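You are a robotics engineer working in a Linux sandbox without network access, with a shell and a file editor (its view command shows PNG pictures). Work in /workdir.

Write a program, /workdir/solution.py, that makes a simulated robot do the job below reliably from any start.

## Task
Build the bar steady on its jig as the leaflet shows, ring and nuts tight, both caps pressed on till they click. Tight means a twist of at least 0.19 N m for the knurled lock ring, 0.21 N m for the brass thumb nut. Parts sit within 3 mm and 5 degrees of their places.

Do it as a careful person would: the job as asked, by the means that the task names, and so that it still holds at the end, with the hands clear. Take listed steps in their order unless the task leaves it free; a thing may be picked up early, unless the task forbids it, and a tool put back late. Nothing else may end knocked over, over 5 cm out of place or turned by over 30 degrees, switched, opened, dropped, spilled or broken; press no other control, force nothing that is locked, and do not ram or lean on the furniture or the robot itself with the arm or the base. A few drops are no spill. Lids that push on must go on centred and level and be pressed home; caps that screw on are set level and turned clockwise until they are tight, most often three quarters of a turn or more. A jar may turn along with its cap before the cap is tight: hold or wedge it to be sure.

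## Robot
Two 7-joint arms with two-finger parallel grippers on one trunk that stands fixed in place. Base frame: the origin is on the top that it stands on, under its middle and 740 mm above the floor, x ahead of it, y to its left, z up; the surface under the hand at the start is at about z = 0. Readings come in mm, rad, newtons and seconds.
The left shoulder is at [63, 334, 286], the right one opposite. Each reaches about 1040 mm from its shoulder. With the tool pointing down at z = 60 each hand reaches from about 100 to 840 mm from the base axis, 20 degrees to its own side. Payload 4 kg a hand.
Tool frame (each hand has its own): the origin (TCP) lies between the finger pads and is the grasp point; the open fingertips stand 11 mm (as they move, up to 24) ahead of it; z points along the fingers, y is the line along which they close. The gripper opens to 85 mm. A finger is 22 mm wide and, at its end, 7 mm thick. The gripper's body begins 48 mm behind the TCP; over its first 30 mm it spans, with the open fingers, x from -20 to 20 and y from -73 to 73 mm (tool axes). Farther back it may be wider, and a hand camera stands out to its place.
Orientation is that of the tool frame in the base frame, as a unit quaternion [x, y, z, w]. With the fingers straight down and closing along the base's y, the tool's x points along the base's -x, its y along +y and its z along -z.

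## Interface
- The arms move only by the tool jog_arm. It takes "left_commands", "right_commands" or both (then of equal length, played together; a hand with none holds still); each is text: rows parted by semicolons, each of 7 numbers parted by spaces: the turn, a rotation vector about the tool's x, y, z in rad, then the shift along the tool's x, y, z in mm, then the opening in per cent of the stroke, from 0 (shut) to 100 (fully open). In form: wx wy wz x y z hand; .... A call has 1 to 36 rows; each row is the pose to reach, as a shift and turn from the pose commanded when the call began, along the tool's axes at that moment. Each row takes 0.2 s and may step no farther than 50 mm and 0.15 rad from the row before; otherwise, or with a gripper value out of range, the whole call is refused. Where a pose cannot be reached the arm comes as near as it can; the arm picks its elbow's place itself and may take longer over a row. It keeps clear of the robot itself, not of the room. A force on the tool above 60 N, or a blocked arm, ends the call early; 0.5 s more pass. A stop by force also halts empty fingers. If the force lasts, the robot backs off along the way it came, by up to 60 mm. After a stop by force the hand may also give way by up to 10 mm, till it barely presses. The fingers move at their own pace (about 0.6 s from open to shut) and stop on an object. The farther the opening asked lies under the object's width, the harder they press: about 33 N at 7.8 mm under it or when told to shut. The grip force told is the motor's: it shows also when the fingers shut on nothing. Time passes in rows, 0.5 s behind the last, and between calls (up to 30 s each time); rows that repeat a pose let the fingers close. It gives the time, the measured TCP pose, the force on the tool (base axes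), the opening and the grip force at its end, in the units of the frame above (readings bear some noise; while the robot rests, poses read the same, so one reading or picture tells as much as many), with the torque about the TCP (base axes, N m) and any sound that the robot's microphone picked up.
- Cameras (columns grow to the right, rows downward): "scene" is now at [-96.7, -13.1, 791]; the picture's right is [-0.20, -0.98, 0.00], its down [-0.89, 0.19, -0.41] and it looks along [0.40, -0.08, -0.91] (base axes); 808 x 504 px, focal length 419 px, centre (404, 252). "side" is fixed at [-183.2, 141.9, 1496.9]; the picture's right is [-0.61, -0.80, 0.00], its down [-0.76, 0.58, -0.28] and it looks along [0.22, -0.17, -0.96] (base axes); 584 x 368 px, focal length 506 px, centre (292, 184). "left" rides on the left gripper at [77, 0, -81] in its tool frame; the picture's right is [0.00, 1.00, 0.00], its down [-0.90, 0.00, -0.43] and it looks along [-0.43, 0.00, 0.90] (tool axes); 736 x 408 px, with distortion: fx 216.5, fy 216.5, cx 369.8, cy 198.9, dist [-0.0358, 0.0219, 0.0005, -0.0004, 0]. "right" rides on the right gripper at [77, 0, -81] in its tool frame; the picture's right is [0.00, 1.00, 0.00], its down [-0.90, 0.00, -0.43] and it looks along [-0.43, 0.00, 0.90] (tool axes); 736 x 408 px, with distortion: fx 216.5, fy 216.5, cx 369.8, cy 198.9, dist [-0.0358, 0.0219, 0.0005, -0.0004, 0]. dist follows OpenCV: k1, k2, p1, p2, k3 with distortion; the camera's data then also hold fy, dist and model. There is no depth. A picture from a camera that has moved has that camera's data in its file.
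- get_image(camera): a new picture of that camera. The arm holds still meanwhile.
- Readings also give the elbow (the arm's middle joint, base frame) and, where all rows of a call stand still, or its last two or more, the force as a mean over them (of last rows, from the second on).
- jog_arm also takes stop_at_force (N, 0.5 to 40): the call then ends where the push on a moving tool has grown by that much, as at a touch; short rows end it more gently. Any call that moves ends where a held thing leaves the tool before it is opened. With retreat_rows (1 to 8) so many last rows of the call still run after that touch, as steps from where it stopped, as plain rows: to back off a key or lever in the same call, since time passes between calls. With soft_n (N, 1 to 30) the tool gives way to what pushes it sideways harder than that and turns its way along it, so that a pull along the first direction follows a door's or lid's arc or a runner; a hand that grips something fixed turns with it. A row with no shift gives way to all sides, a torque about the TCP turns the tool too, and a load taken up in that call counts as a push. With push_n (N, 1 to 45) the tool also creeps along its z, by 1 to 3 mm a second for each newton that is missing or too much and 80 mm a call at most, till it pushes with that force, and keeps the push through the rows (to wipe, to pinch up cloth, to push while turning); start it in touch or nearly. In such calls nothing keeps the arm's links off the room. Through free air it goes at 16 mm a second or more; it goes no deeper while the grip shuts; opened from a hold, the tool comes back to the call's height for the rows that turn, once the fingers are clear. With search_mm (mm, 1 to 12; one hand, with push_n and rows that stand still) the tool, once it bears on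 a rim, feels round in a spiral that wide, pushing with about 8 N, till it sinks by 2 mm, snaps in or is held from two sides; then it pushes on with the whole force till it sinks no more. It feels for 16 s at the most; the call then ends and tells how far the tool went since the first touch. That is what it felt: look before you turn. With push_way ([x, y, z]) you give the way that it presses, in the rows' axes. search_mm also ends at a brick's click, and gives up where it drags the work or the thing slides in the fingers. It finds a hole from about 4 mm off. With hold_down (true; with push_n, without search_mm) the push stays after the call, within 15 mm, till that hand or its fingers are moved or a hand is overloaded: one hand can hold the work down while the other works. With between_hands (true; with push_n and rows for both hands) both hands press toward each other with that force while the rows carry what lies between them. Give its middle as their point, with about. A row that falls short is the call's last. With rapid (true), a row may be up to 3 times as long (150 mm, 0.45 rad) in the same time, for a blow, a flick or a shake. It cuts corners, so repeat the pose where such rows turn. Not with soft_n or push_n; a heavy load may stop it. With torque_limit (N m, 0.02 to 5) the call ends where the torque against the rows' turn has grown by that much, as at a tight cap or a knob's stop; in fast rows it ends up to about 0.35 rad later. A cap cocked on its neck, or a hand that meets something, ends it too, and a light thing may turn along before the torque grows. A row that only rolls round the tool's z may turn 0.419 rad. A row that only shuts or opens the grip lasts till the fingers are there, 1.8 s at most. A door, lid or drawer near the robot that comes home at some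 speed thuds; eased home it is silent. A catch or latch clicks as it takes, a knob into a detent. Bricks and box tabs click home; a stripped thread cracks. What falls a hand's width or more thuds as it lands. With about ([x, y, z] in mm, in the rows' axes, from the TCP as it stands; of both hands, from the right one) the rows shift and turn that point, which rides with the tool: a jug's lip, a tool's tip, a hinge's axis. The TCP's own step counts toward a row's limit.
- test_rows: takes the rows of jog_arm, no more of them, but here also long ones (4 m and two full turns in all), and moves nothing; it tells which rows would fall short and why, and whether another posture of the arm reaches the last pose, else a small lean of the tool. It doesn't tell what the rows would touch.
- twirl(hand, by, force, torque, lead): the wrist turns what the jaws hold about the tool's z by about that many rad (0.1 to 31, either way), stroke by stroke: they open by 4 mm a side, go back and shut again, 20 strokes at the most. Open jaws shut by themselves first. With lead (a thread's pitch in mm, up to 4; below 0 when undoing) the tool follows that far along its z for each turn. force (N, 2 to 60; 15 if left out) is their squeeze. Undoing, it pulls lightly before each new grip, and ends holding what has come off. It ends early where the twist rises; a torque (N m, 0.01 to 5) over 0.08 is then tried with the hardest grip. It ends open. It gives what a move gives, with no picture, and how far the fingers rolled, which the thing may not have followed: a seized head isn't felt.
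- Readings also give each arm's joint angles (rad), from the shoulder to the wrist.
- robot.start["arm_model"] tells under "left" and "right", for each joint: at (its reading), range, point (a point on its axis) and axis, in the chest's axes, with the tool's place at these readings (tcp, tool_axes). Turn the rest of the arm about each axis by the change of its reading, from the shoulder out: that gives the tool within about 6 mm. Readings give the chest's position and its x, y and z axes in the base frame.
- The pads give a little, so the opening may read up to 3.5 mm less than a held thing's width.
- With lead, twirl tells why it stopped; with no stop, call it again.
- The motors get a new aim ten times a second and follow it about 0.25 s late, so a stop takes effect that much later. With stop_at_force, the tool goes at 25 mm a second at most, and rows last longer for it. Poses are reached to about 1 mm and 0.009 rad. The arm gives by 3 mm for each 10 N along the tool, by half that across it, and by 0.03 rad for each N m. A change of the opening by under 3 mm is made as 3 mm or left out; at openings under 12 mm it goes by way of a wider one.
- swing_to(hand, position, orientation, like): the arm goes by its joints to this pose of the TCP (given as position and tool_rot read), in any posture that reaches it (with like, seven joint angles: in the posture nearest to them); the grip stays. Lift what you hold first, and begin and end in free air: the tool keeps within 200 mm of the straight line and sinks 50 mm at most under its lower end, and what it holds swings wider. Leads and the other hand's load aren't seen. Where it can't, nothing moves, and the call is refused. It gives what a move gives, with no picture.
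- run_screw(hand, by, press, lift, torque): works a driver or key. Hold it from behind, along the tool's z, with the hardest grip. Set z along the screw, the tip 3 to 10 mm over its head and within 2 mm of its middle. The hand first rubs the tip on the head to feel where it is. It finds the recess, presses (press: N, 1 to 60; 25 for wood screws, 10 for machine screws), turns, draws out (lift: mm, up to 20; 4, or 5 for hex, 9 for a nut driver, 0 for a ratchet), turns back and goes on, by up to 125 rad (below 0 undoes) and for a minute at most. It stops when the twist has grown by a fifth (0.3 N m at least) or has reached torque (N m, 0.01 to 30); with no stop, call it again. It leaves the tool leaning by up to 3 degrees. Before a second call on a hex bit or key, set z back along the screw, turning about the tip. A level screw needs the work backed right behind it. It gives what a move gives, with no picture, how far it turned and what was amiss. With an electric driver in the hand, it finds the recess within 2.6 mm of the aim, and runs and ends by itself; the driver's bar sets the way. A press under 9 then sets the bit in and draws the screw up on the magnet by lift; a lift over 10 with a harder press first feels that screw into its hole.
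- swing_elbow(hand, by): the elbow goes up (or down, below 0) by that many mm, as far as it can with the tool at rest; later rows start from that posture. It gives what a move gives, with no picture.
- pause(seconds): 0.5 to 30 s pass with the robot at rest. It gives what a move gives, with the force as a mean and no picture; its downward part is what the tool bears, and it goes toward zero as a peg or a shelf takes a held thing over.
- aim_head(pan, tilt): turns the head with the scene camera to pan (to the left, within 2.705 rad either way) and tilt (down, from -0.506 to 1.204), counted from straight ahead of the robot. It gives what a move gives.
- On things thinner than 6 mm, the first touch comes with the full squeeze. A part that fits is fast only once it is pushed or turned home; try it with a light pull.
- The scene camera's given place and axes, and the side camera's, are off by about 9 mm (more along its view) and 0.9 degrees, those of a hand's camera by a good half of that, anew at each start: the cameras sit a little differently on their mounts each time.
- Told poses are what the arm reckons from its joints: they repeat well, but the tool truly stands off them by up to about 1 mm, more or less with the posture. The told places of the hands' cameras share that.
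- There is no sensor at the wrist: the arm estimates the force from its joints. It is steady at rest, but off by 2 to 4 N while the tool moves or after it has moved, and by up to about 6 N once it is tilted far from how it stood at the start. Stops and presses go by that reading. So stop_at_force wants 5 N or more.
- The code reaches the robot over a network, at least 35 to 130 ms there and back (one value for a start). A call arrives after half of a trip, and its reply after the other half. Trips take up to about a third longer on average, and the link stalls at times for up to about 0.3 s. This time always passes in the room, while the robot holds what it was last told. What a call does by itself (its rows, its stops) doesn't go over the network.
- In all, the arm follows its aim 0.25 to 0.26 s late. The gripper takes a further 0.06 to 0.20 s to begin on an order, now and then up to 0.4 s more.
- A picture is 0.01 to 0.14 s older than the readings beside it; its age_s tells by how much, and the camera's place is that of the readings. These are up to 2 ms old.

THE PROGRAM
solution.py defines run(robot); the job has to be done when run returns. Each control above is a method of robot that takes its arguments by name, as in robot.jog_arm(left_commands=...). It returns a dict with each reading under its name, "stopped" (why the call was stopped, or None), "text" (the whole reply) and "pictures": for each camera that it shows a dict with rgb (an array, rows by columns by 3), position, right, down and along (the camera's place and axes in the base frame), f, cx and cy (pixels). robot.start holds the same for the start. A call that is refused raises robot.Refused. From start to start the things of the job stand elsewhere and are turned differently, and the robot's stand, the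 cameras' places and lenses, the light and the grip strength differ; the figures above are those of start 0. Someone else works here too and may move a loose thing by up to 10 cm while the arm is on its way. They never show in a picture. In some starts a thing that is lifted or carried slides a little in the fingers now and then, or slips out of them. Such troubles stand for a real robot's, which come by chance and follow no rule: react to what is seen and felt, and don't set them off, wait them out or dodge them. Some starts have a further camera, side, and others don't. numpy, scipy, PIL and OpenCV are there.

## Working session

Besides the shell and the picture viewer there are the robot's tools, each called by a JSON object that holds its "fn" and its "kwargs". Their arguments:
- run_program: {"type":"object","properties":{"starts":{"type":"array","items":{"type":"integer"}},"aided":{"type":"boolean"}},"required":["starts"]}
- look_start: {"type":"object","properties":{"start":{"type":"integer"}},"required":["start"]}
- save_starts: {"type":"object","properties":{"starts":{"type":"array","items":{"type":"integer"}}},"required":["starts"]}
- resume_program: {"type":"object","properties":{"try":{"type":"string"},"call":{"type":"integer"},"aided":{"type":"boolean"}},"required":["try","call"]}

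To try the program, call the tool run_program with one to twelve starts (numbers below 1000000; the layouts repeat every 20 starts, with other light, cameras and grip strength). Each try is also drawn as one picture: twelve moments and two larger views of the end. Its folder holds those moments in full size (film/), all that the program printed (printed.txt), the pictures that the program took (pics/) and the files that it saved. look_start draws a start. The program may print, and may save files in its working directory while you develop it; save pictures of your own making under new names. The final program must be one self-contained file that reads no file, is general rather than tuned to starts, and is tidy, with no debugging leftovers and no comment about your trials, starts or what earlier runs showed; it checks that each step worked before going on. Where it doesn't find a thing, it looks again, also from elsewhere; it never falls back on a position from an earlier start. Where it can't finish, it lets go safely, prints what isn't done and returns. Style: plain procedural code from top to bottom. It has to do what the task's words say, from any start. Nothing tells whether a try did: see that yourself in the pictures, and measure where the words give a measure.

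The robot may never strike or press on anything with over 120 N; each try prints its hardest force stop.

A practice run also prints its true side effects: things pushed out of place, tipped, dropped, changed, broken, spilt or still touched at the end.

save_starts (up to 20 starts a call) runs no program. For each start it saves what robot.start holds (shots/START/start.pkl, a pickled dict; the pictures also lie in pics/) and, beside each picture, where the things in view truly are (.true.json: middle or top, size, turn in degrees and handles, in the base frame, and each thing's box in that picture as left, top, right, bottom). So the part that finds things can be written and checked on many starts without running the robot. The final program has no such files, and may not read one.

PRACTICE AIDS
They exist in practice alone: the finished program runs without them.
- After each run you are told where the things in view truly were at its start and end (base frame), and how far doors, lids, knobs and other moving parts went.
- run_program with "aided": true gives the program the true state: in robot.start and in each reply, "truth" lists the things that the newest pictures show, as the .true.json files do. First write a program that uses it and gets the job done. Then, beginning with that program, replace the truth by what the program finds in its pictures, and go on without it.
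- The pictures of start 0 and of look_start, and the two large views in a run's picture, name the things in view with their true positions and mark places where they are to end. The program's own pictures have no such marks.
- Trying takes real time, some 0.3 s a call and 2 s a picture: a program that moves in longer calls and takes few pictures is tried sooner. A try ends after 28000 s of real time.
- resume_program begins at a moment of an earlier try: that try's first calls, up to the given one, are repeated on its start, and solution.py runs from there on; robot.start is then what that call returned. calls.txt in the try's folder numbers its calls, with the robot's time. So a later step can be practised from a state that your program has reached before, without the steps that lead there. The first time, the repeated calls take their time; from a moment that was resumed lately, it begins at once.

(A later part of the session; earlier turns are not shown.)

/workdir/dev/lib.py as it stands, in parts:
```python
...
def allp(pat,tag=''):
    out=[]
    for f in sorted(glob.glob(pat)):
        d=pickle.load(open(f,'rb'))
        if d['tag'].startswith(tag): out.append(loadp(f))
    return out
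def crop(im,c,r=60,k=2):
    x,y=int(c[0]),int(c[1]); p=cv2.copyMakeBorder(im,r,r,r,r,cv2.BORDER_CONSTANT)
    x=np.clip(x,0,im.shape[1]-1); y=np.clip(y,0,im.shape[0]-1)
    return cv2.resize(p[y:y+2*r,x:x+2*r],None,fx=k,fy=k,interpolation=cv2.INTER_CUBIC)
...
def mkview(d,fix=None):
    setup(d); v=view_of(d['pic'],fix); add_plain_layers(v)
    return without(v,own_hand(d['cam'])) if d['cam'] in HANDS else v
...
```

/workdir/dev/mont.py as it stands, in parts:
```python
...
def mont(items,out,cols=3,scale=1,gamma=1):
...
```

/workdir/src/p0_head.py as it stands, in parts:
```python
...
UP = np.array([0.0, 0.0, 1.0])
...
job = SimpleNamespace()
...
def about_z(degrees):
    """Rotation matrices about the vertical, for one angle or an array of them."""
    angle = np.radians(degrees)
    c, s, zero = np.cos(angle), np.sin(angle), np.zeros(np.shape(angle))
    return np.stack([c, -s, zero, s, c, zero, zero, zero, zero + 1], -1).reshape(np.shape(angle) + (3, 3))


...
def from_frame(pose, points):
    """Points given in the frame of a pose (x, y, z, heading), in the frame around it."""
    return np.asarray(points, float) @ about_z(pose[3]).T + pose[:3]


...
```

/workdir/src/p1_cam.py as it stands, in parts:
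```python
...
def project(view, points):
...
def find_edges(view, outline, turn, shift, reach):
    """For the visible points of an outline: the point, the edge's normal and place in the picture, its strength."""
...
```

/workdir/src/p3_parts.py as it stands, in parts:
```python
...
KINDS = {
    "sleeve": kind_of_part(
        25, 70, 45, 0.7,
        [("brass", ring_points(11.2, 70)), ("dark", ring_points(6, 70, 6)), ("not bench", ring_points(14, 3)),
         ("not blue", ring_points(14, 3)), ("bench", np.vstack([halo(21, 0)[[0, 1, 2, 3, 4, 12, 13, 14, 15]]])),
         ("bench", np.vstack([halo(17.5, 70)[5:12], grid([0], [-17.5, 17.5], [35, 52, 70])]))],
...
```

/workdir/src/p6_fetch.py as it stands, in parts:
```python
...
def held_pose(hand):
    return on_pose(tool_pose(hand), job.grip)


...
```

{"fn": "run_program", "kwargs": {"starts": [0,1,2,3], "aided": true}}

```text
start 0: the program ran to its end; ended at 2532 s after 958 calls; force stops 0; side effects: none; picture: runs/019_start0/film.png
truly, at the start (base frame, mm): bronze sleeve middle [120.0, 193.0, 35.0], turned 140.0 degrees; blue steady housing middle [389.0, 260.0, 25.0], turned 105.0 degrees; ball bearing middle [118.0, 29.0, 6.0], turned -149.0 degrees; ball bearing middle [29.0, 85.0, 6.0], turned -5.0 degrees; black spacer ring middle [308.0, 93.0, 6.0], turned 25.0 degrees; short link middle [238.0, -361.0, 19.0], turned 14.0 degrees; short link middle [251.0, -416.0, 19.0], turned 14.0 degrees; short link middle [265.0, -471.0, 19.0], turned 14.0 degrees; knurled lock ring middle [125.0, -147.0, 9.0], turned 95.0 degrees; brass thumb nut middle [308.0, -290.0, 8.0], turned -162.0 degrees; brass thumb nut middle [162.0, -251.0, 8.0], turned -123.0 degrees; brass thumb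 nut middle [466.0, -473.0, 8.0], turned 2.0 degrees; yellow dust cap middle [524.0, -431.0, 10.0], turned 34.0 degrees; red grease cap middle [454.0, -34.0, 8.0], turned -36.0 degrees; leaflet middle [589.0, -91.0, 133.0], turned -88.0 degrees; rusty tack plate middle [450.0, -980.0, 225.0], turned 0.0 degrees
truly, at the end (base frame, mm): bronze sleeve middle [312.0, -105.0, 47.0], turned 97.0 degrees; blue steady housing middle [325.0, -105.0, 37.0], turned -90.0 degrees; ball bearing middle [312.0, -105.0, 26.0], turned 179.0 degrees; ball bearing middle [30.0, 35.0, 6.0], turned -6.0 degrees; black spacer ring middle [312.0, -105.0, 61.0], turned 3.0 degrees; short link middle [238.0, -361.0, 19.0], turned 14.0 degrees; short link middle [251.0, -416.0, 19.0], turned 14.0 degrees; short link middle [265.0, -471.0, 19.0], turned 14.0 degrees; knurled lock ring middle [125.0, -147.0, 9.0], turned 95.0 degrees; brass thumb nut middle [308.0, -290.0, 8.0], turned -162.0 degrees; brass thumb nut middle [162.0, -251.0, 8.0], turned -123.0 degrees; brass thumb nut middle [466.0, -473.0, 8.0], turned 2.0 degrees; yellow dust cap middle [524.0, -431.0, 10.0], turned 34.0 degrees; red grease cap middle [454.0, -34.0, 8.0], turned -36.0 degrees
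the right hand does not reach the bearing; trying again
the right hand does not reach the bearing; trying again
the fingers did not close on the bearing; trying again
no bearing is to be seen; trying again
no bearing is to be seen; trying again
no bearing is to be seen; trying again
no bearing is to be seen; trying again
REFUSED swing_to it found no way there; nothing moved
no bearing is to be seen; trying again
no bearing is to be seen; trying again
no bearing is to be seen; trying again
REFUSED swing_to it found no way there; nothing moved
Stopped: no bearing is to be seen. Not done: bearing, lock ring, link, link, link, nut, nut, nut, red cap, yellow cap
built 4 t 2532.4 calls 956

start 1: the program ran to its end; ended at 1298 s after 755 calls; force stops 0; side effects: none; picture: runs/019_start1/film.png
truly, at the start (base frame, mm): bronze sleeve middle [304.0, -269.0, 35.0], turned 126.0 degrees; blue steady housing middle [339.0, 231.0, 25.0], turned -10.0 degrees; ball bearing middle [179.0, 243.0, 6.0], turned 13.0 degrees; ball bearing middle [80.0, -68.0, 6.0], turned -121.0 degrees; black spacer ring middle [232.0, 87.0, 6.0], turned -48.0 degrees; short link middle [321.0, -340.0, 19.0], turned 4.0 degrees; short link middle [326.0, -397.0, 19.0], turned 4.0 degrees; short link middle [330.0, -453.0, 19.0], turned 4.0 degrees; knurled lock ring middle [169.0, -408.0, 9.0], turned 10.0 degrees; brass thumb nut middle [179.0, -601.0, 8.0], turned 59.0 degrees; brass thumb nut middle [273.0, -541.0, 8.0], turned 40.0 degrees; yellow dust cap middle [72.0, -203.0, 10.0], turned 179.0 degrees; red grease cap middle [135.0, 77.0, 8.0], turned -97.0 degrees; leaflet middle [532.0, -103.0, 133.0], turned -88.0 degrees; rusty tack plate middle [400.0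, -980.0, 225.0], turned 0.0 degrees; wooden link rest middle [326.0, -397.0, 8.0], turned 4.0 degrees
truly, at the end (base frame, mm): bronze sleeve middle [262.0, -105.0, 47.0], turned 158.0 degrees; blue steady housing middle [275.0, -105.0, 37.0], turned -90.0 degrees; ball bearing middle [262.0, -105.0, 26.0], turned -7.0 degrees; ball bearing middle [262.0, -105.0, 50.0], turned -75.0 degrees; black spacer ring middle [262.0, -105.0, 38.0], turned -65.0 degrees; short link middle [263.0, -186.0, 26.0], turned -31.0 degrees; short link middle [192.0, -64.0, 26.0], turned 30.0 degrees; short link middle [332.0, -64.0, 26.0], turned 89.0 degrees; knurled lock ring middle [262.0, -105.0, 66.0], turned 136.0 degrees; brass thumb nut middle [227.0, -45.0, 38.0], turned -107.0 degrees; brass thumb nut middle [228.0, -166.0, 38.0], turned -7.0 degrees; brass thumb nut middle [332.0, -105.0, 38.0], turned -92.0 degrees; yellow dust cap middle [262.0, -105.0, 84.0], turned -170.0 degrees; red grease cap middle [212.0, -105.0, 38.0], turned -177.0 degrees
the fingers did not close on the bearing; trying again
the bearing is not where it was seen; trying again
built 14 t 1297.8 calls 755

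start 2: the program ran to its end; ended at 2632 s after 1201 calls; force stops 0; side effects: none; picture: runs/019_start2/film.png
truly, at the start (base frame, mm): bronze sleeve middle [239.0, 100.0, 35.0], turned -1.0 degrees; blue steady housing middle [476.0, 214.0, 25.0], turned -163.0 degrees; ball bearing middle [397.0, 60.0, 6.0], turned 144.0 degrees; ball bearing middle [272.0, 368.0, 6.0], turned 152.0 degrees; black spacer ring middle [151.0, 192.0, 6.0], turned -30.0 degrees; short link middle [338.0, -297.0, 19.0], turned -1.0 degrees; short link middle [337.0, -354.0, 19.0], turned -1.0 degrees; short link middle [335.0, -411.0, 19.0], turned -1.0 degrees; knurled lock ring middle [95.0, -72.0, 9.0], turned 179.0 degrees; brass thumb nut middle [395.0, -583.0, 8.0], turned 83.0 degrees; brass thumb nut middle [428.0, -271.0, 8.0], turned 127.0 degrees; brass thumb nut middle [95.0, -509.0, 8.0], turned 161.0 degrees; yellow dust cap middle [212.0, -398.0, 10.0], turned -17.0 degrees; red grease cap middle [138.0, 10.0, 8.0], turned -175.0 degrees; wooden link rest middle [337.0, -354.0, 8.0], turned -1.0 degrees; leaflet middle [577.0, -168.0, 133.0], turned -90.0 degrees
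truly, at the end (base frame, mm): bronze sleeve middle [312.0, -105.0, 47.0], turned 2.0 degrees; blue steady housing middle [325.0, -105.0, 37.0], turned -90.0 degrees; ball bearing middle [312.0, -105.0, 26.0], turned 147.0 degrees; ball bearing middle [312.0, -105.0, 50.0], turned 108.0 degrees; black spacer ring middle [312.0, -105.0, 38.0], turned -63.0 degrees; short link middle [312.0, -186.0, 26.0], turned -30.0 degrees; short link middle [242.0, -64.0, 26.0], turned 29.0 degrees; short link middle [382.0, -65.0, 26.0], turned 90.0 degrees; knurled lock ring middle [312.0, -105.0, 66.0], turned -161.0 degrees; brass thumb nut middle [382.0, -105.0, 38.0], turned -92.0 degrees; brass thumb nut middle [277.0, -45.0, 38.0], turned -35.0 degrees; brass thumb nut middle [288.0, -145.0, 34.0], turned -132.0 degrees; yellow dust cap middle [212.0, -398.0, 10.0], turned -17.0 degrees; red grease cap middle [138.0, 10.0, 8.0], turned -175.0 degrees
the housing slipped out of the fingers; trying again
the right arm was stopped on its way: stopped (right hand): the held thing left the tool; the commanded pose is now the measured one; trying again
the nut is gone from its thread; trying again
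no nut is to be seen; trying again
REFUSED swing_to it found no way there; nothing moved
REFUSED swing_to it found no way there; nothing moved
no nut is to be seen; trying again
no nut is to be seen; trying again
the nut is not where it was seen; trying again
no nut is to be seen; trying again
Stopped: no nut is to be seen. Not done: nut, red cap, yellow cap
built 11 t 2632.1 calls 1199

start 3: the program ran to its end; ended at 1844 s after 752 calls; force stops 0; side effects: none; picture: runs/019_start3/film.png
truly, at the start (base frame, mm): bronze sleeve middle [456.0, -173.0, 35.0], turned 154.0 degrees; blue steady housing middle [396.0, 239.0, 25.0], turned -102.0 degrees; ball bearing middle [285.0, 71.0, 6.0], turned -47.0 degrees; ball bearing middle [195.0, 166.0, 6.0], turned -16.0 degrees; black spacer ring middle [187.0, 366.0, 6.0], turned 76.0 degrees; short link middle [331.0, -310.0, 19.0], turned 0.0 degrees; short link middle [331.0, -367.0, 19.0], turned 0.0 degrees; short link middle [330.0, -424.0, 19.0], turned 0.0 degrees; knurled lock ring middle [110.0, -159.0, 9.0], turned -102.0 degrees; brass thumb nut middle [436.0, -232.0, 8.0], turned -9.0 degrees; brass thumb nut middle [128.0, -541.0, 8.0], turned -143.0 degrees; brass thumb nut middle [435.0, -562.0, 8.0], turned -89.0 degrees; yellow dust cap middle [148.0, -243.0, 10.0], turned 0.0 degrees; red grease cap middle [314.0, -261.0, 8.0], turned 76.0 degrees; leaflet middle [603.0, -170.0, 133.0], turned -90.0 degrees; wooden link rest middle [331.0, -367.0, 8.0], turned 0.0 degrees
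truly, at the end (base frame, mm): bronze sleeve middle [312.0, -105.0, 47.0], turned 138.0 degrees; blue steady housing middle [325.0, -105.0, 37.0], turned -90.0 degrees; ball bearing middle [312.0, -105.0, 50.0], turned -47.0 degrees; ball bearing middle [312.0, -105.0, 26.0], turned -55.0 degrees; black spacer ring middle [313.0, -105.0, 38.0], turned 46.0 degrees; short link middle [242.0, -65.0, 26.0], turned 30.0 degrees; short link middle [312.0, -187.0, 26.0], turned -30.0 degrees; short link middle [382.0, -64.0, 26.0], turned 90.0 degrees; knurled lock ring middle [312.0, -105.0, 66.0], turned -65.0 degrees; brass thumb nut middle [125.0, -55.0, 8.0], turned 32.0 degrees; brass thumb nut middle [128.0, -541.0, 8.0], turned -143.0 degrees; brass thumb nut middle [382.0, -105.0, 38.0], turned 89.0 degrees; yellow dust cap middle [148.0, -243.0, 10.0], turned 0.0 degrees; red grease cap middle [314.0, -261.0, 8.0], turned 76.0 degrees
the bearing does not go on; trying again
the nut does not get tight; trying again
the nut does not go on; trying again
the nut does not go on; trying again
the nut does not go on; trying again
the nut does not go on; trying again
the nut does not go on; trying again
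the nut does not go on; trying again
Stopped: the nut does not go on. Not done: nut, nut, nut, red cap, yellow cap
built 9 t 1843.8 calls 752
```

```bash
cd /workdir && grep -E "^(##|!!|>> (pick_up|set_down|put_on|look_for))" runs/019_start1/log.txt | cut -c1-170
```

```text
>> look_for sleeve 
>> pick_up  sleeve right h371 t0 c0.0 s
>> put_on sleeve  right h45 t0 c0.0 s
## measure sleeve grip=[-0.54  0.05  0.2 ] turn=-0.0 share=0.78 jig=[-0.11 -0.68 -0.07 -0.16] jig_share=0.97
## touch sleeve miss=[ 0.07  0.01 -0.31] sounds=
## check sleeve miss=[ 0.16 -0.11 -0.8  -0.  ] share=0.84
>> pick_up  housing right h396 t0 c0.1 s
>> put_on housing  right h75 t0 c1.8 s
## measure housing grip=[ 0.76 -0.28  0.21] turn=-0.29 share=0.62 jig=[-0.05 -0.59  0.05 -0.18] jig_share=0.94
## touch housing miss=[ 0.27  0.48 -0.03] sounds=
## check housing miss=[ 0.08  0.57  0.67 -0.44] share=0.74
>> pick_up  bearing right h72 t0 c0.1 s
>> put_on bearing  right h45 t0 c2.9 s
## measure bearing grip=[-0.93 -0.1  -1.38] turn=-0.0 share=0.82 jig=[ 0.05 -0.66  0.02 -0.17] jig_share=0.96
## touch bearing miss=[-0.04  0.13 -1.88] sounds=
## check bearing miss=[ 0.27  0.38 -0.53 -0.  ] share=0.5
>> pick_up  spacer right h425 t0 c0.0 s
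>> put_on spacer  right h45 t0 c2.9 s
## measure spacer grip=[-2.16  0.13 -3.12] turn=0.0 share=0.76 jig=[-0.06 -0.37 -0.07 -0.15] jig_share=0.97
## touch spacer miss=[-0.13 -0.31 -1.93] sounds=
## check spacer miss=[ 0.25 -0.79 -0.34 -0.  ] share=0.43
>> pick_up  bearing left h341 t-15 c3.3 s
>> set_down  
>> pick_up  bearing right h61 t0 c0.0 s
!! pick_up: the fingers did not close on the bearing
!! do_step: the fingers did not close on the bearing
>> pick_up  bearing left h331 t0 c0.0 s
!! come_close: the bearing is not where it was seen
!! pick_up: the bearing is not where it was seen
!! do_step: the bearing is not where it was seen
>> pick_up  bearing left h-9 t0 c0.0 s
>> put_on bearing  left h315 t0 c2.9 s
## measure bearing grip=[-0.86  0.54 -0.5 ] turn=-0.0 share=0.9 jig=[ 0.16 -0.05  0.47 -0.01] jig_share=0.98
## touch bearing miss=[-0.03  0.08 16.25] sounds=
## search bearing miss=[-2.74 -1.09 13.95] sounds=
## search bearing miss=[-3.04 -0.99 13.35] sounds=
## measure bearing grip=[ 0.95 -0.16  1.57] turn=-0.0 share=0.85 jig=[ 0.09 -0.13  0.18 -0.02] jig_share=0.98
## touch bearing miss=[-0.01 -0.04  0.21] sounds=
## check bearing miss=[-0.54  0.83 -1.63 -0.  ] share=0.76
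>> pick_up  lock ring left h226 t15 c1.8 s
>> set_down  
>> pick_up  lock ring left h562 t0 c0.0 s
>> put_on lock ring  left h315 t0 c2.2 s165
## measure lock ring grip=[0.9  0.1  0.82] turn=-0.0 share=0.55 jig=[ 0.02 -0.12  0.23  0.01] jig_share=0.98
## touch lock ring miss=[ 0.05 -0.25  0.  ] sounds=
## twist lock ring turns=2.29 twist=0.09
## twist lock ring turns=2.75 twist=0.09
## twist lock ring turns=3.21 twist=0.36
## twist lock ring turns=3.67 twist=0.54
## check lock ring miss=[-0.19  0.23 -1.59 -0.  ] share=0.82
>> pick_up  link right h364 t0 c1.6 s
>> put_on link  right h90 t0 c2.0 s
## measure link grip=[0.29 0.16 0.21] turn=-0.1 share=0.91 jig=[-0.17 -0.17 -0.21 -0.09] jig_share=0.86
## touch link miss=[-0.3   0.58  0.24] sounds=
## check link miss=[ 0.05  0.56  0.21 -0.16] share=0.93
>> pick_up  link right h4 t0 c1.9 s
>> put_on link  right h390 t0 c2.6 s
## measure link grip=[-0.26  0.3   0.13] turn=-0.12 share=0.9 jig=[ 0.03 -0.53  0.1  -0.14] jig_share=0.98
## touch link miss=[-0.24 -0.05 -0.35] sounds=
## check link miss=[-0.07 -0.26 -0.54 -0.14] share=0.92
>> pick_up  link right h4 t0 c1.6 s
>> set_down  
>> pick_up  link left h60 t0 c0.7 s
>> put_on link  left h330 t0 c2.1 s
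## measure link grip=[0.88 0.62 1.02] turn=0.11 share=0.88 jig=[ 0.61 -0.86  0.46  0.05] jig_share=0.9
## touch link miss=[ 0.13  0.41 -0.53] sounds=
## check link miss=[ 0.75  0.03  0.22 -0.3 ] share=0.92
>> pick_up  nut right h313 t0 c0.1 s
>> put_on nut  right h135 t0 c2.3 s165
## measure nut grip=[-1.7  -0.36 -2.38] turn=0.0 share=0.77 jig=[-0.08 -0.02  0.18 -0.1 ] jig_share=0.95
## touch nut miss=[ 0.34 -0.23 -3.35] sounds=
## twist nut turns=4.58 twist=0.04
## twist nut turns=5.04 twist=0.21
## twist nut turns=5.5 twist=0.29
## check nut miss=[-0.35  0.24 -1.29 -0.  ] share=0.79
>> pick_up  nut right h13 t0 c0.2 s
>> put_on nut  right h165 t0 c2.1 s165
## measure nut grip=[-2.52 -0.06 -3.  ] turn=0.0 share=0.73 jig=[-0.92 -0.36  0.38 -0.13] jig_share=0.95
## touch nut miss=[-0.27  0.18 -3.17] sounds=
## twist nut turns=4.58 twist=0.15
## twist nut turns=5.04 twist=0.16
## check nut miss=[-0.63 -0.8  -0.97 -0.  ] share=0.81
>> pick_up  nut right h300 t-30 c4.3 s
>> set_down  
>> pick_up  nut left h360 t0 c0.1 s
>> put_on nut  left h15 t0 c2.2 s165
## measure nut grip=[-5.13  0.38 -5.57] turn=0.0 share=0.69 jig=[ 0.29  0.07 -0.17  0.  ] jig_share=0.92
## touch nut miss=[-0.32 -0.44 -3.59] sounds=
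## twist nut turns=4.58 twist=0.08
## twist nut turns=5.04 twist=0.07
## twist nut turns=5.5 twist=0.02
## twist nut turns=5.96 twist=0.15
## twist nut turns=6.42 twist=0.19
## check nut miss=[ 0.54 -0.45 -1.43 -0.  ] share=0.87
>> pick_up  red cap right h80 t0 c0.0 s
>> put_on red cap  right h-0 t0 c2.4 s
## measure red cap grip=[-3.21  0.49 -5.47] turn=-0.0 share=0.76 jig=[ 0.   -0.69  0.16 -0.1 ] jig_share=0.99
## touch red cap miss=[ 0.39 -0.17  2.09] sounds=
## search red cap miss=[-3.51 -0.37 -5.71] sounds=snap
## check red cap miss=[ 0.05 -0.71 -0.3  -0.  ] share=0.48
>> pick_up  yellow cap left h214 t15 c1.8 s
>> set_down  
>> pick_up  yellow cap right h420 t0 c0.0 s
>> put_on yellow cap  right h45 t0 c2.4 s
## measure yellow cap grip=[ -0.05   0.22 -11.05] turn=-0.0 share=0.58 jig=[-0.1  -0.48  0.03 -0.16] jig_share=0.99
## touch yellow cap miss=[ 0.61  0.3  -3.97] sounds=
## search yellow cap miss=[  0.31   0.1  -11.17] sounds=snap
## check yellow cap miss=[-0.19 -0.15 -1.63 -0.  ] share=0.96
```

View /workdir/runs/019_start1/film.png

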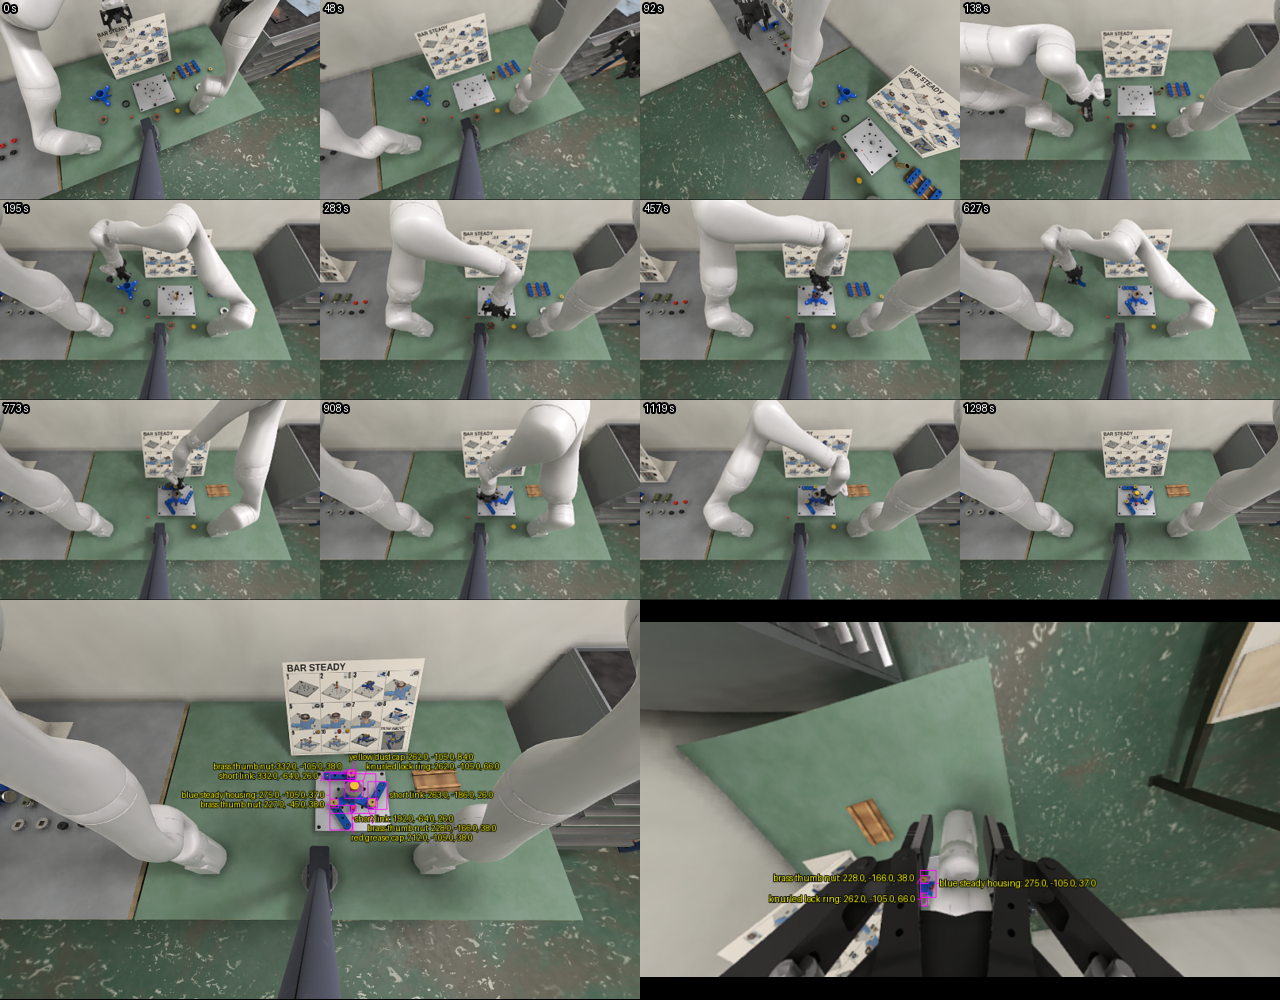

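```bash
cd /workdir && cat > dev/t_hand.py <<'E'
exec(open('dev/lib.py').read())
def draw(im,v,outline,P,col,k=4):
    for q in project(v,from_frame(P,find_edges(v,outline,about_z(P[3]),P[:3],2)[0])): cv2.circle(im,tuple(np.round((q+.5)*k-.5).astype(int)),1,col,-1)
def restore(d):
    v=mkview(d,d['fix'][d['cam']]); vars(job).update(d['state']); job.fix=d['fix']; return v
if __name__=='__main__':
    ims=[]
    for d in allp(sys.argv[1]+'/p*.pkl','measure'):
        v=restore(d); h=d['cam']; kind=d['tag'].split(' ',2)[2]; pose=held_pose(h)
        im=cv2.resize(d['pic']['rgb'],None,fx=3,fy=3,interpolation=cv2.INTER_CUBIC)
        im=np.where(cv2.resize(v.free.astype(np.uint8),None,fx=3,fy=3,interpolation=cv2.INTER_NEAREST)[...,None]>0,im,im//2+[40,0,40]).astype(np.uint8)
        draw(im,v,KINDS[kind].outline,pose,(255,255,0),3)
        ims.append(crop(im,3*project(v,pose[:3]+KINDS[kind].high*UP*.7),200,1))
    mont(ims[:15],'tmp/a.png',cols=5)
E
python3 dev/t_hand.py runs/019_start1
```

```text
(no output)
```

View /workdir/tmp/a.png

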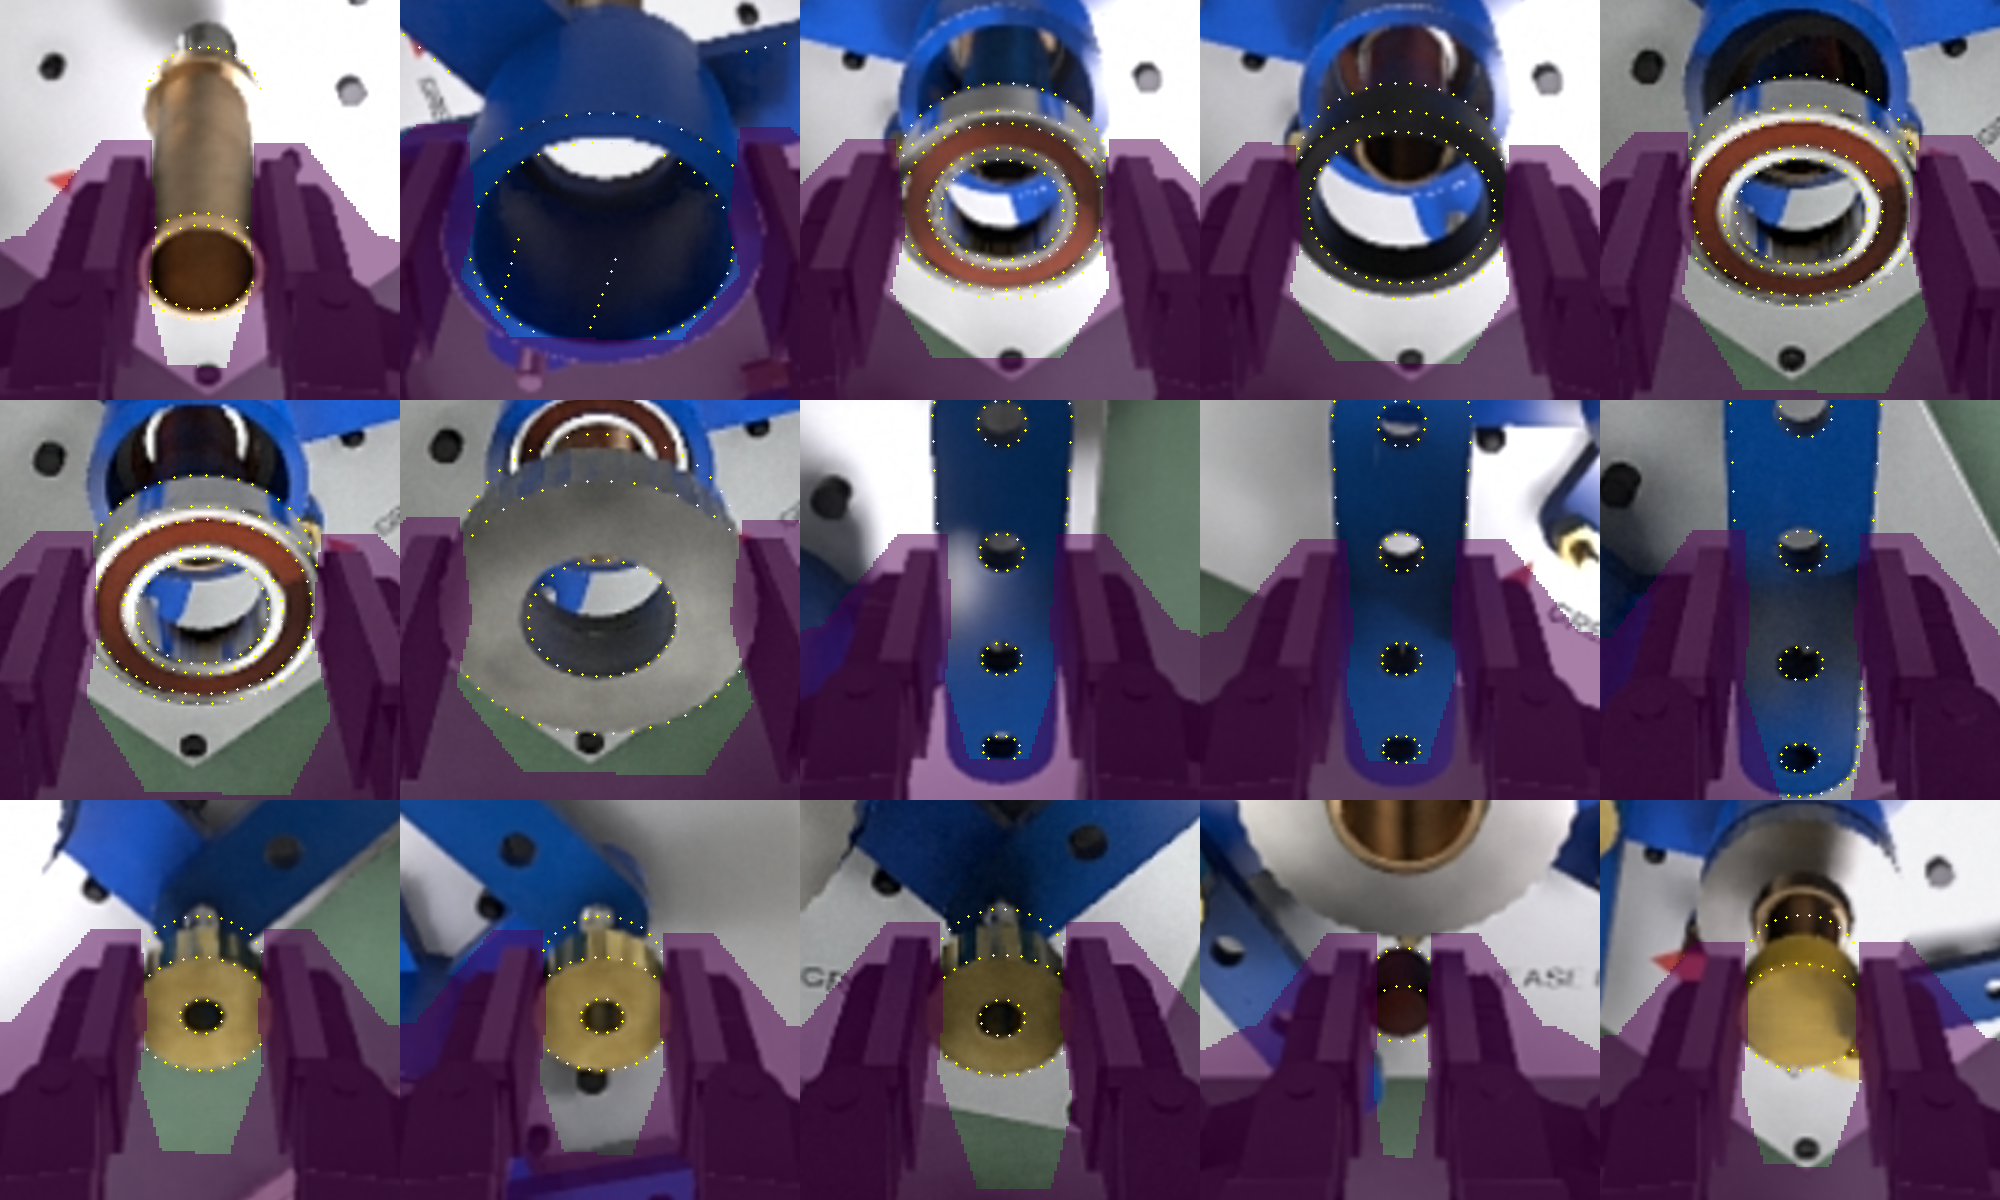

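```bash
cd /workdir && for s in 0 2 3; do echo == $s; grep -E "^(##|!! do_step|>> (pick_up|set_down|put_on|look_for))" runs/019_start$s/log.txt | sed 's/jig=.*//; s/turn=-*0.0 //; s/sounds=$//' | cut -c1-110 | awk '{printf "%s%s", (/^>> pick|^>> look/ ? "\n" : " | "), $0}' | sed 's/## //g; s/>> //g; s/  */ /g'; echo; done
```

```text
== 0

look_for sleeve 
pick_up sleeve right h57 t0 c2.3 s | put_on sleeve right h15 t0 c0.0 s | measure sleeve grip=[-0.7 -0.35 -0.36] share=0.75 | touch sleeve miss=[-0.01 -0.24 -0.79] | check sleeve miss=[ 0.09 0.12 -0.88 -0. ] share=0.88
pick_up housing left h420 t0 c0.2 s | put_on housing left h225 t0 c2.0 s | measure housing grip=[ 0.6 -0.18 -0.05] turn=-0.34 share=0.69 | touch housing miss=[ 0.32 -0.83 -0.35] | check housing miss=[ 0.28 -0.3 -0.19 0.1 ] share=0.71
pick_up bearing right h127 t0 c4.0 s | !! do_step: the right hand does not reach the bearing
pick_up bearing right h124 t0 c8.0 s | !! do_step: the right hand does not reach the bearing
pick_up bearing right h407 t-15 c2.7 s | !! do_step: the fingers did not close on the bearing
pick_up bearing right h152 t15 c3.7 s | set_down 
pick_up bearing right h181 t0 c0.0 s | put_on bearing right h150 t0 c2.9 s | measure bearing grip=[-0.89 -0.06 -1.46] share=0.78 | touch bearing miss=[ 0.47 0.17 -1.28] | check bearing miss=[ 0.1 0.25 -0.86 -0. ] share=0.55
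pick_up spacer left h309 t0 c0.0 s | put_on spacer left h285 t0 c2.9 s | measure spacer grip=[-2.24 -0.63 -3.89] share=0.71 | touch spacer miss=[ 0.72 -0.42 -1.62] | check spacer miss=[ 0.16 -0.58 0.23 0. ] share=0.34
look_for bearing | !! do_step: no bearing is to be seen
look_for bearing | !! do_step: no bearing is to be seen
look_for bearing | !! do_step: no bearing is to be seen
look_for bearing | !! do_step: no bearing is to be seen
look_for bearing | !! do_step: no bearing is to be seen
look_for bearing | !! do_step: no bearing is to be seen
look_for bearing | !! do_step: no bearing is to be seen
look_for bearing | !! do_step: no bearing is to be seen
== 2

look_for sleeve 
pick_up sleeve left h-59 t0 c0.0 s | put_on sleeve left h300 t0 c0.0 s | measure sleeve grip=[ 1.15 -0.62 1.18] share=0.82 | touch sleeve miss=[ 0.2 -0.6 0.75] | check sleeve miss=[-0.07 -0.02 0.44 0. ] share=0.82
pick_up housing right h45 t0 c0.0 s | !! do_step: the housing slipped out of the fingers
look_for housing 
pick_up housing right h48 t0 c0.0 s | put_on housing right h120 t0 c1.8 s | measure housing grip=[0.12 0.34 0.01] turn=-0.35 share=0.7 | touch housing miss=[0.14 0.06 5.6 ] | search housing miss=[ 0.04 -0.04 -1. ] | check housing miss=[-0.32 0.76 0.47 -0.09] share=0.68
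pick_up bearing right h112 t0 c0.1 s | put_on bearing right h105 t0 c2.8 s | measure bearing grip=[-0.94 0.31 -1.44] share=0.69 | touch bearing miss=[ 0.25 -0.28 -1.81] | check bearing miss=[0. 0.08 0.01 0. ] share=0.51
pick_up spacer right h158 t0 c0.1 s | put_on spacer right h120 t0 c2.9 s | measure spacer grip=[0.85 0.23 1.34] share=0.52 | touch spacer miss=[-0.49 0.88 1.89] | check spacer miss=[-0.59 0.05 -0.74 -0. ] share=0.38
pick_up bearing right h144 t15 c1.5 s | set_down 
pick_up bearing left h326 t0 c0.0 s | put_on bearing left h300 t0 c2.9 s | measure bearing grip=[-1.6 -0.72 -2.49] share=0.75 | touch bearing miss=[-0.76 0.88 -2.94] | check bearing miss=[-0.26 0.36 -1.53 -0. ] share=0.79
pick_up lock ring left h340 t0 c2.4 s | put_on lock ring left h-0 t0 c1.7 s165 | measure lock ring grip=[-0.55 -0.3 -0.2 ] share=0.6 | touch lock ring miss=[-0.06 -0.18 -0.44] | twist lock ring turns=2.29 twist=0.01 | twist lock ring turns=2.75 twist=0.01 | twist lock ring turns=3.21 twist=0.32 | twist lock ring turns=3.67 twist=0.54 | check lock ring miss=[-0.27 -0.2 -1.26 -0. ] share=0.8
pick_up link right h358 t0 c1.7 s | put_on link right h90 t0 c2.1 s | measure link grip=[-0.53 0.4 0.18] turn=-0.02 share=0.92 | touch link miss=[ 0.18 -0.39 -0.18] | check link miss=[ 0.36 -0.55 -0.27 0.1 ] share=0.91
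pick_up link right h-1 t0 c1.9 s | put_on link right h390 t0 c2.5 s | measure link grip=[-0.15 0.04 -0.05] turn=0.14 share=0.87 | touch link miss=[-0.1 0.38 -0.37] | check link miss=[-0.09 0.34 -0.36 0.06] share=0.86
pick_up link right h-1 t0 c1.1 s | put_on link right h330 t0 c2.2 s | measure link grip=[-0.59 0.05 -1.04] turn=0.25 share=0.8 | touch link miss=[ 0.11 0.33 -1.02] | check link miss=[ 0.17 0.71 0.02 -0.42] share=0.94
pick_up nut right h266 t0 c0.0 s | put_on nut right h45 t0 c2.2 s165 | measure nut grip=[-2.09 0.09 -1.23] share=0.79 | touch nut miss=[-0.63 -0.61 -1.7 ] | twist nut turns=4.58 twist=0.03 | twist nut turns=5.04 twist=0.16 | twist nut turns=5.5 twist=0.27 | check nut miss=[-0.62 0.06 -0.8 -0. ] share=0.79
pick_up nut left h166 t0 c0.9 s | put_on nut left h315 t0 c2.6 s165 | measure nut grip=[-1.57 -0.39 -0.91] share=0.8 | touch nut miss=[-0.73 0.06 -1.99] | twist nut turns=4.58 twist=0.02 | twist nut turns=5.04 twist=0.08 | twist nut turns=5.5 twist=0.16 | twist nut turns=5.96 twist=0.18 | check nut miss=[-0.54 -0.1 -0.85 -0. ] share=0.9
look_for nut 
pick_up nut right h282 t-15 c2.5 s | set_down | !! do_step: the right arm was stopped on its way: stopped (right hand): the held thing left the tool; the comm
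look_for nut 
pick_up nut right h321 t0 c0.0 s | put_on nut right h45 t0 c2.1 s165 | measure nut grip=[ -5.33 -0.01 -10.21] share=0.64 | touch nut miss=[ 0.14 -0.55 -3.81] | !! do_step: the nut is gone from its thread
look_for nut | !! do_step: no nut is to be seen
look_for nut | !! do_step: no nut is to be seen
look_for nut | !! do_step: no nut is to be seen
look_for nut 
pick_up nut right h5 t0 c3.2 s | !! do_step: the nut is not where it was seen
look_for nut | !! do_step: no nut is to be seen
look_for nut | !! do_step: no nut is to be seen
== 3

look_for sleeve 
pick_up sleeve left h-56 t0 c0.0 s | put_on sleeve left h300 t0 c0.0 s | measure sleeve grip=[ 0.5 -0.38 1.2 ] share=0.79 | touch sleeve miss=[ 0.58 -0.51 0.46] | check sleeve miss=[-0.39 0.16 -0.66 -0. ] share=0.84
look_for housing 
pick_up housing right h33 t0 c0.1 s | put_on housing right h45 t0 c1.6 s | measure housing grip=[ 0.78 -0.01 0.25] turn=0.15 share=0.57 | touch housing miss=[ 0.68 0.27 -0.13] | check housing miss=[0.39 0.19 0.21 0.4 ] share=0.69
pick_up bearing right h79 t0 c0.0 s | put_on bearing right h46 t0 c2.9 s | measure bearing grip=[-0.88 0.02 -0.54] share=0.71 | touch bearing miss=[ 0.05 0.03 -0.7 ] | check bearing miss=[ 0.02 -0.08 -0.68 -0. ] share=0.5
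pick_up spacer right h87 t0 c3.0 s | put_on spacer right h46 t0 c2.9 s | measure spacer grip=[-3. 0.6 -4.48] share=0.74 | touch spacer miss=[-0.31 -0.08 -2.13] | check spacer miss=[ 0.11 -0.31 0.79 0. ] share=0.42
pick_up bearing left h312 t0 c0.0 s | put_on bearing left h301 t0 c2.9 s | measure bearing grip=[-0.99 -0.61 -1.23] share=0.89 | touch bearing miss=[ 0.56 0.38 16.98] | search bearing miss=[-1.02 -1.58 13.98] | search bearing miss=[-2.83 -0.59 12.58] | measure bearing grip=[0.5 0.33 1.54] share=0.84 | touch bearing miss=[ 0.42 -0.31 14.34] | search bearing miss=[-2.46 -1.69 13.44] | search bearing miss=[ 2.04 -2.48 13.24] | measure bearing grip=[ 1.79 -0.16 2.65] share=0.66 | touch bearing miss=[ 0.77 -1.23 16.95] | search bearing miss=[ 0.04 -0.83 2.95] | search bearing miss=[ 1.22 -0.74 3.25] | !! do_step: the bearing does not go on | set_down 
pick_up bearing left h328 t0 c0.0 s | put_on bearing left h301 t0 c2.9 s | measure bearing grip=[-1.52 -0.54 -4.54] share=0.84 | touch bearing miss=[-0.63 1.06 -3.89] | check bearing miss=[-0.07 0.49 -1.64 -0. ] share=0.79
pick_up lock ring left h278 t0 c0.0 s | put_on lock ring left h316 t0 c1.8 s165 | measure lock ring grip=[ 4.5 -0.34 -10.45] share=0.45 | touch lock ring miss=[0.11 0.75 9.59] | search lock ring miss=[ 2.81 -2.45 -11.51] | twist lock ring turns=2.29 twist=0.15 | twist lock ring turns=2.75 twist=0.04 | twist lock ring turns=3.21 twist=0.4 | twist lock ring turns=3.67 twist=0.59 | check lock ring miss=[-0.07 0.41 -1.46 -0. ] share=0.83
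pick_up link right h-0 t0 c1.8 s | put_on link right h91 t0 c2.1 s | measure link grip=[-0.11 0.5 -0.6 ] turn=-0.12 share=0.92 | touch link miss=[ 0. 0.07 -0.91] | check link miss=[ 0.39 0.47 -0.75 -0.21] share=0.92
pick_up link left h-0 t0 c1.9 s | put_on link left h391 t0 c2.6 s | measure link grip=[0.74 0.43 0.41] turn=0.45 share=0.86 | touch link miss=[ 0.2 -0.01 -0.03] | check link miss=[0.62 0.05 0.39 0.01] share=0.88
pick_up link right h360 t0 c1.3 s | put_on link right h331 t0 c2.2 s | measure link grip=[-0.79 -0.26 -3.84] turn=-0.08 share=0.9 | touch link miss=[-0.34 -0.24 -0.23] | check link miss=[-0.04 -0.25 -0.17 0.23] share=0.92
pick_up nut right h263 t0 c0.0 s | put_on nut right h46 t0 c2.2 s165 | measure nut grip=[-2.62 0.42 -2.25] share=0.67 | touch nut miss=[-0.82 -0.91 -2.28] | twist nut turns=4.58 twist=-0.14 | twist nut turns=5.04 twist=0.05 | twist nut turns=5.5 twist=0.11 | twist nut turns=5.96 twist=0.11 | twist nut turns=6.42 twist=0.14 | twist nut turns=6.87 twist=0.11 | twist nut turns=7.33 twist=0.12 | twist nut turns=7.79 twist=0.02 | twist nut turns=8.25 twist=0.09 | !! do_step: the nut does not get tight
pick_up nut left h-43 t0 c0.1 s | put_on nut left h316 t0 c2.0 s165 | measure nut grip=[-2.29 -0.23 -1.63] share=0.81 | touch nut miss=[ 0.43 -0.65 6.88] | search nut miss=[ 0.81 -0.37 6.68] | search nut miss=[-0.17 -0.04 6.58] | measure nut grip=[ 1.63 -0.25 1.57] share=0.84 | touch nut miss=[ 0.66 -0.36 7.94] | search nut miss=[1.26 0.03 7.74] | search nut miss=[ 1.96 -0.06 7.64] | measure nut grip=[-1.37 0.34 -0.49] share=0.87 | touch nut miss=[ 1.03 -0.87 7.17] | search nut miss=[-0.16 -0.96 6.77] | search nut miss=[-1.07 -0.67 6.97] | !! do_step: the nut does not go on | set_down 
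pick_up nut left h11 t0 c2.5 s | put_on nut left h46 t0 c2.0 s165 | measure nut grip=[-0.76 0.16 -0.77] share=0.78 | touch nut miss=[0.05 0.17 6.89] | search nut miss=[-0.55 -0.83 6.79] | search nut miss=[-1.05 -0.53 6.49] | measure nut grip=[0.07 0.09 1.59] share=0.87 | touch nut miss=[ 0.31 -0.44 7.78] | search nut miss=[-0.09 -0.15 7.68] | search nut miss=[-1.79 -0.16 7.88] | measure nut grip=[-0.14 -0.32 1.37] share=0.89 | touch nut miss=[ 0.83 -1.03 8.44] | search nut miss=[ 1.43 -0.74 8.44] | search nut miss=[ 1.92 -0.43 8.54] | !! do_step: the nut does not go on | set_down 
pick_up nut left h-6 t0 c0.0 s | put_on nut left h46 t0 c2.0 s165 | measure nut grip=[0.64 0.59 0.27] share=0.81 | touch nut miss=[-0.26 -0.18 7.77] | search nut miss=[0.45 0.32 7.67] | search nut miss=[1.15 1.13 7.67] | measure nut grip=[-0.42 -0.24 1.22] share=0.8 | touch nut miss=[0.98 0.13 8.55] | search nut miss=[0.69 0.24 8.45] | search nut miss=[1.78 1.23 8.05] | measure nut grip=[-0.04 -0.46 0.57] share=0.87 | touch nut miss=[0.83 0.38 8.49] | search nut miss=[2.43 2.08 8.29] | search nut miss=[2.53 2.78 8.09] | !! do_step: the nut does not go on | set_down 
pick_up nut left h-3 t0 c2.5 s | put_on nut left h46 t0 c2.0 s165 | measure nut grip=[ 0.57 0.6 -0.13] share=0.79 | touch nut miss=[ 0.56 -0.84 8.28] | search nut miss=[ 0.57 -0.64 8.18] | search nut miss=[-0.74 -0.64 7.88] | measure nut grip=[-0.96 -0.17 -0.91] share=0.81 | touch nut miss=[ 0.75 -0.28 7.22] | search nut miss=[-0.05 -0.98 7.12] | search nut miss=[-0.65 -1.18 7.02] | measure nut grip=[-0.05 -0.16 -0.06] share=0.85 | touch nut miss=[-0.26 0.34 6.58] | search nut miss=[-0.06 0.74 6.48] | search nut miss=[-1.15 0.03 6.58] | !! do_step: the nut does not go on | set_down 
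pick_up nut left h-3 t0 c0.0 s | put_on nut left h46 t0 c2.0 s165 | measure nut grip=[-1.36 0.18 -1.36] share=0.81 | touch nut miss=[-0.24 -1.45 7.22] | search nut miss=[ 0.76 -1.46 7.02] | search nut miss=[ 1.16 -1.05 6.92] | measure nut grip=[1.53 0.1 1.76] share=0.85 | touch nut miss=[ 0.73 -0.04 7.36] | search nut miss=[0.93 0.06 7.26] | search nut miss=[1.83 0.95 7.26] | measure nut grip=[-1.05 -0.27 -0.15] share=0.8 | touch nut miss=[ 1.06 -0.17 7.23] | search nut miss=[ 0.96 -0.47 7.13] | search nut miss=[ 0.26 -0.57 7.03] | !! do_step: the nut does not go on | set_down 
pick_up nut left h9 t0 c2.3 s | put_on nut left h46 t0 c2.0 s165 | measure nut grip=[-0.96 0.62 -0.91] share=0.86 | touch nut miss=[-0.25 -0.68 7.15] | search nut miss=[-0.05 -0.48 7.05] | search nut miss=[1.04 0.23 7.15] | measure nut grip=[ 0.52 -0.4 1.87] share=0.74 | touch nut miss=[ 0.26 -0.6 8.34] | search nut miss=[ 0.56 -0.31 8.14] | search nut miss=[-0.14 -0.6 8.14] | measure nut grip=[-1.04 0.17 -1.11] share=0.82 | touch nut miss=[1.2 0.07 6.82] | search nut miss=[1.5 0.28 6.72] | search nut miss=[1.7 0.58 6.72] | !! do_step: the nut does not go on | set_down 
pick_up nut left h-5 t0 c0.0 s | put_on nut left h46 t0 c2.0 s165 | measure nut grip=[-1.5 0.31 -1.6 ] share=0.85 | touch nut miss=[-0.72 -0.65 7.41] | search nut miss=[-0.12 -0.34 7.51] | search nut miss=[-0.03 -0.04 7.51] | measure nut grip=[ 0.09 -0.22 0.26] share=0.83 | touch nut miss=[ 0.58 -0.1 7.32] | search nut miss=[ 0.16 -0.99 6.82] | search nut miss=[ 0.16 -0.49 6.32] | measure nut grip=[0.26 0.45 1.9 ] share=0.74 | touch nut miss=[0.38 0.32 7.5 ] | search nut miss=[0.29 0.81 7.4 ] | search nut miss=[-1.3 0.69 7.5 ] | !! do_step: the nut does not go on | set_down 
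```

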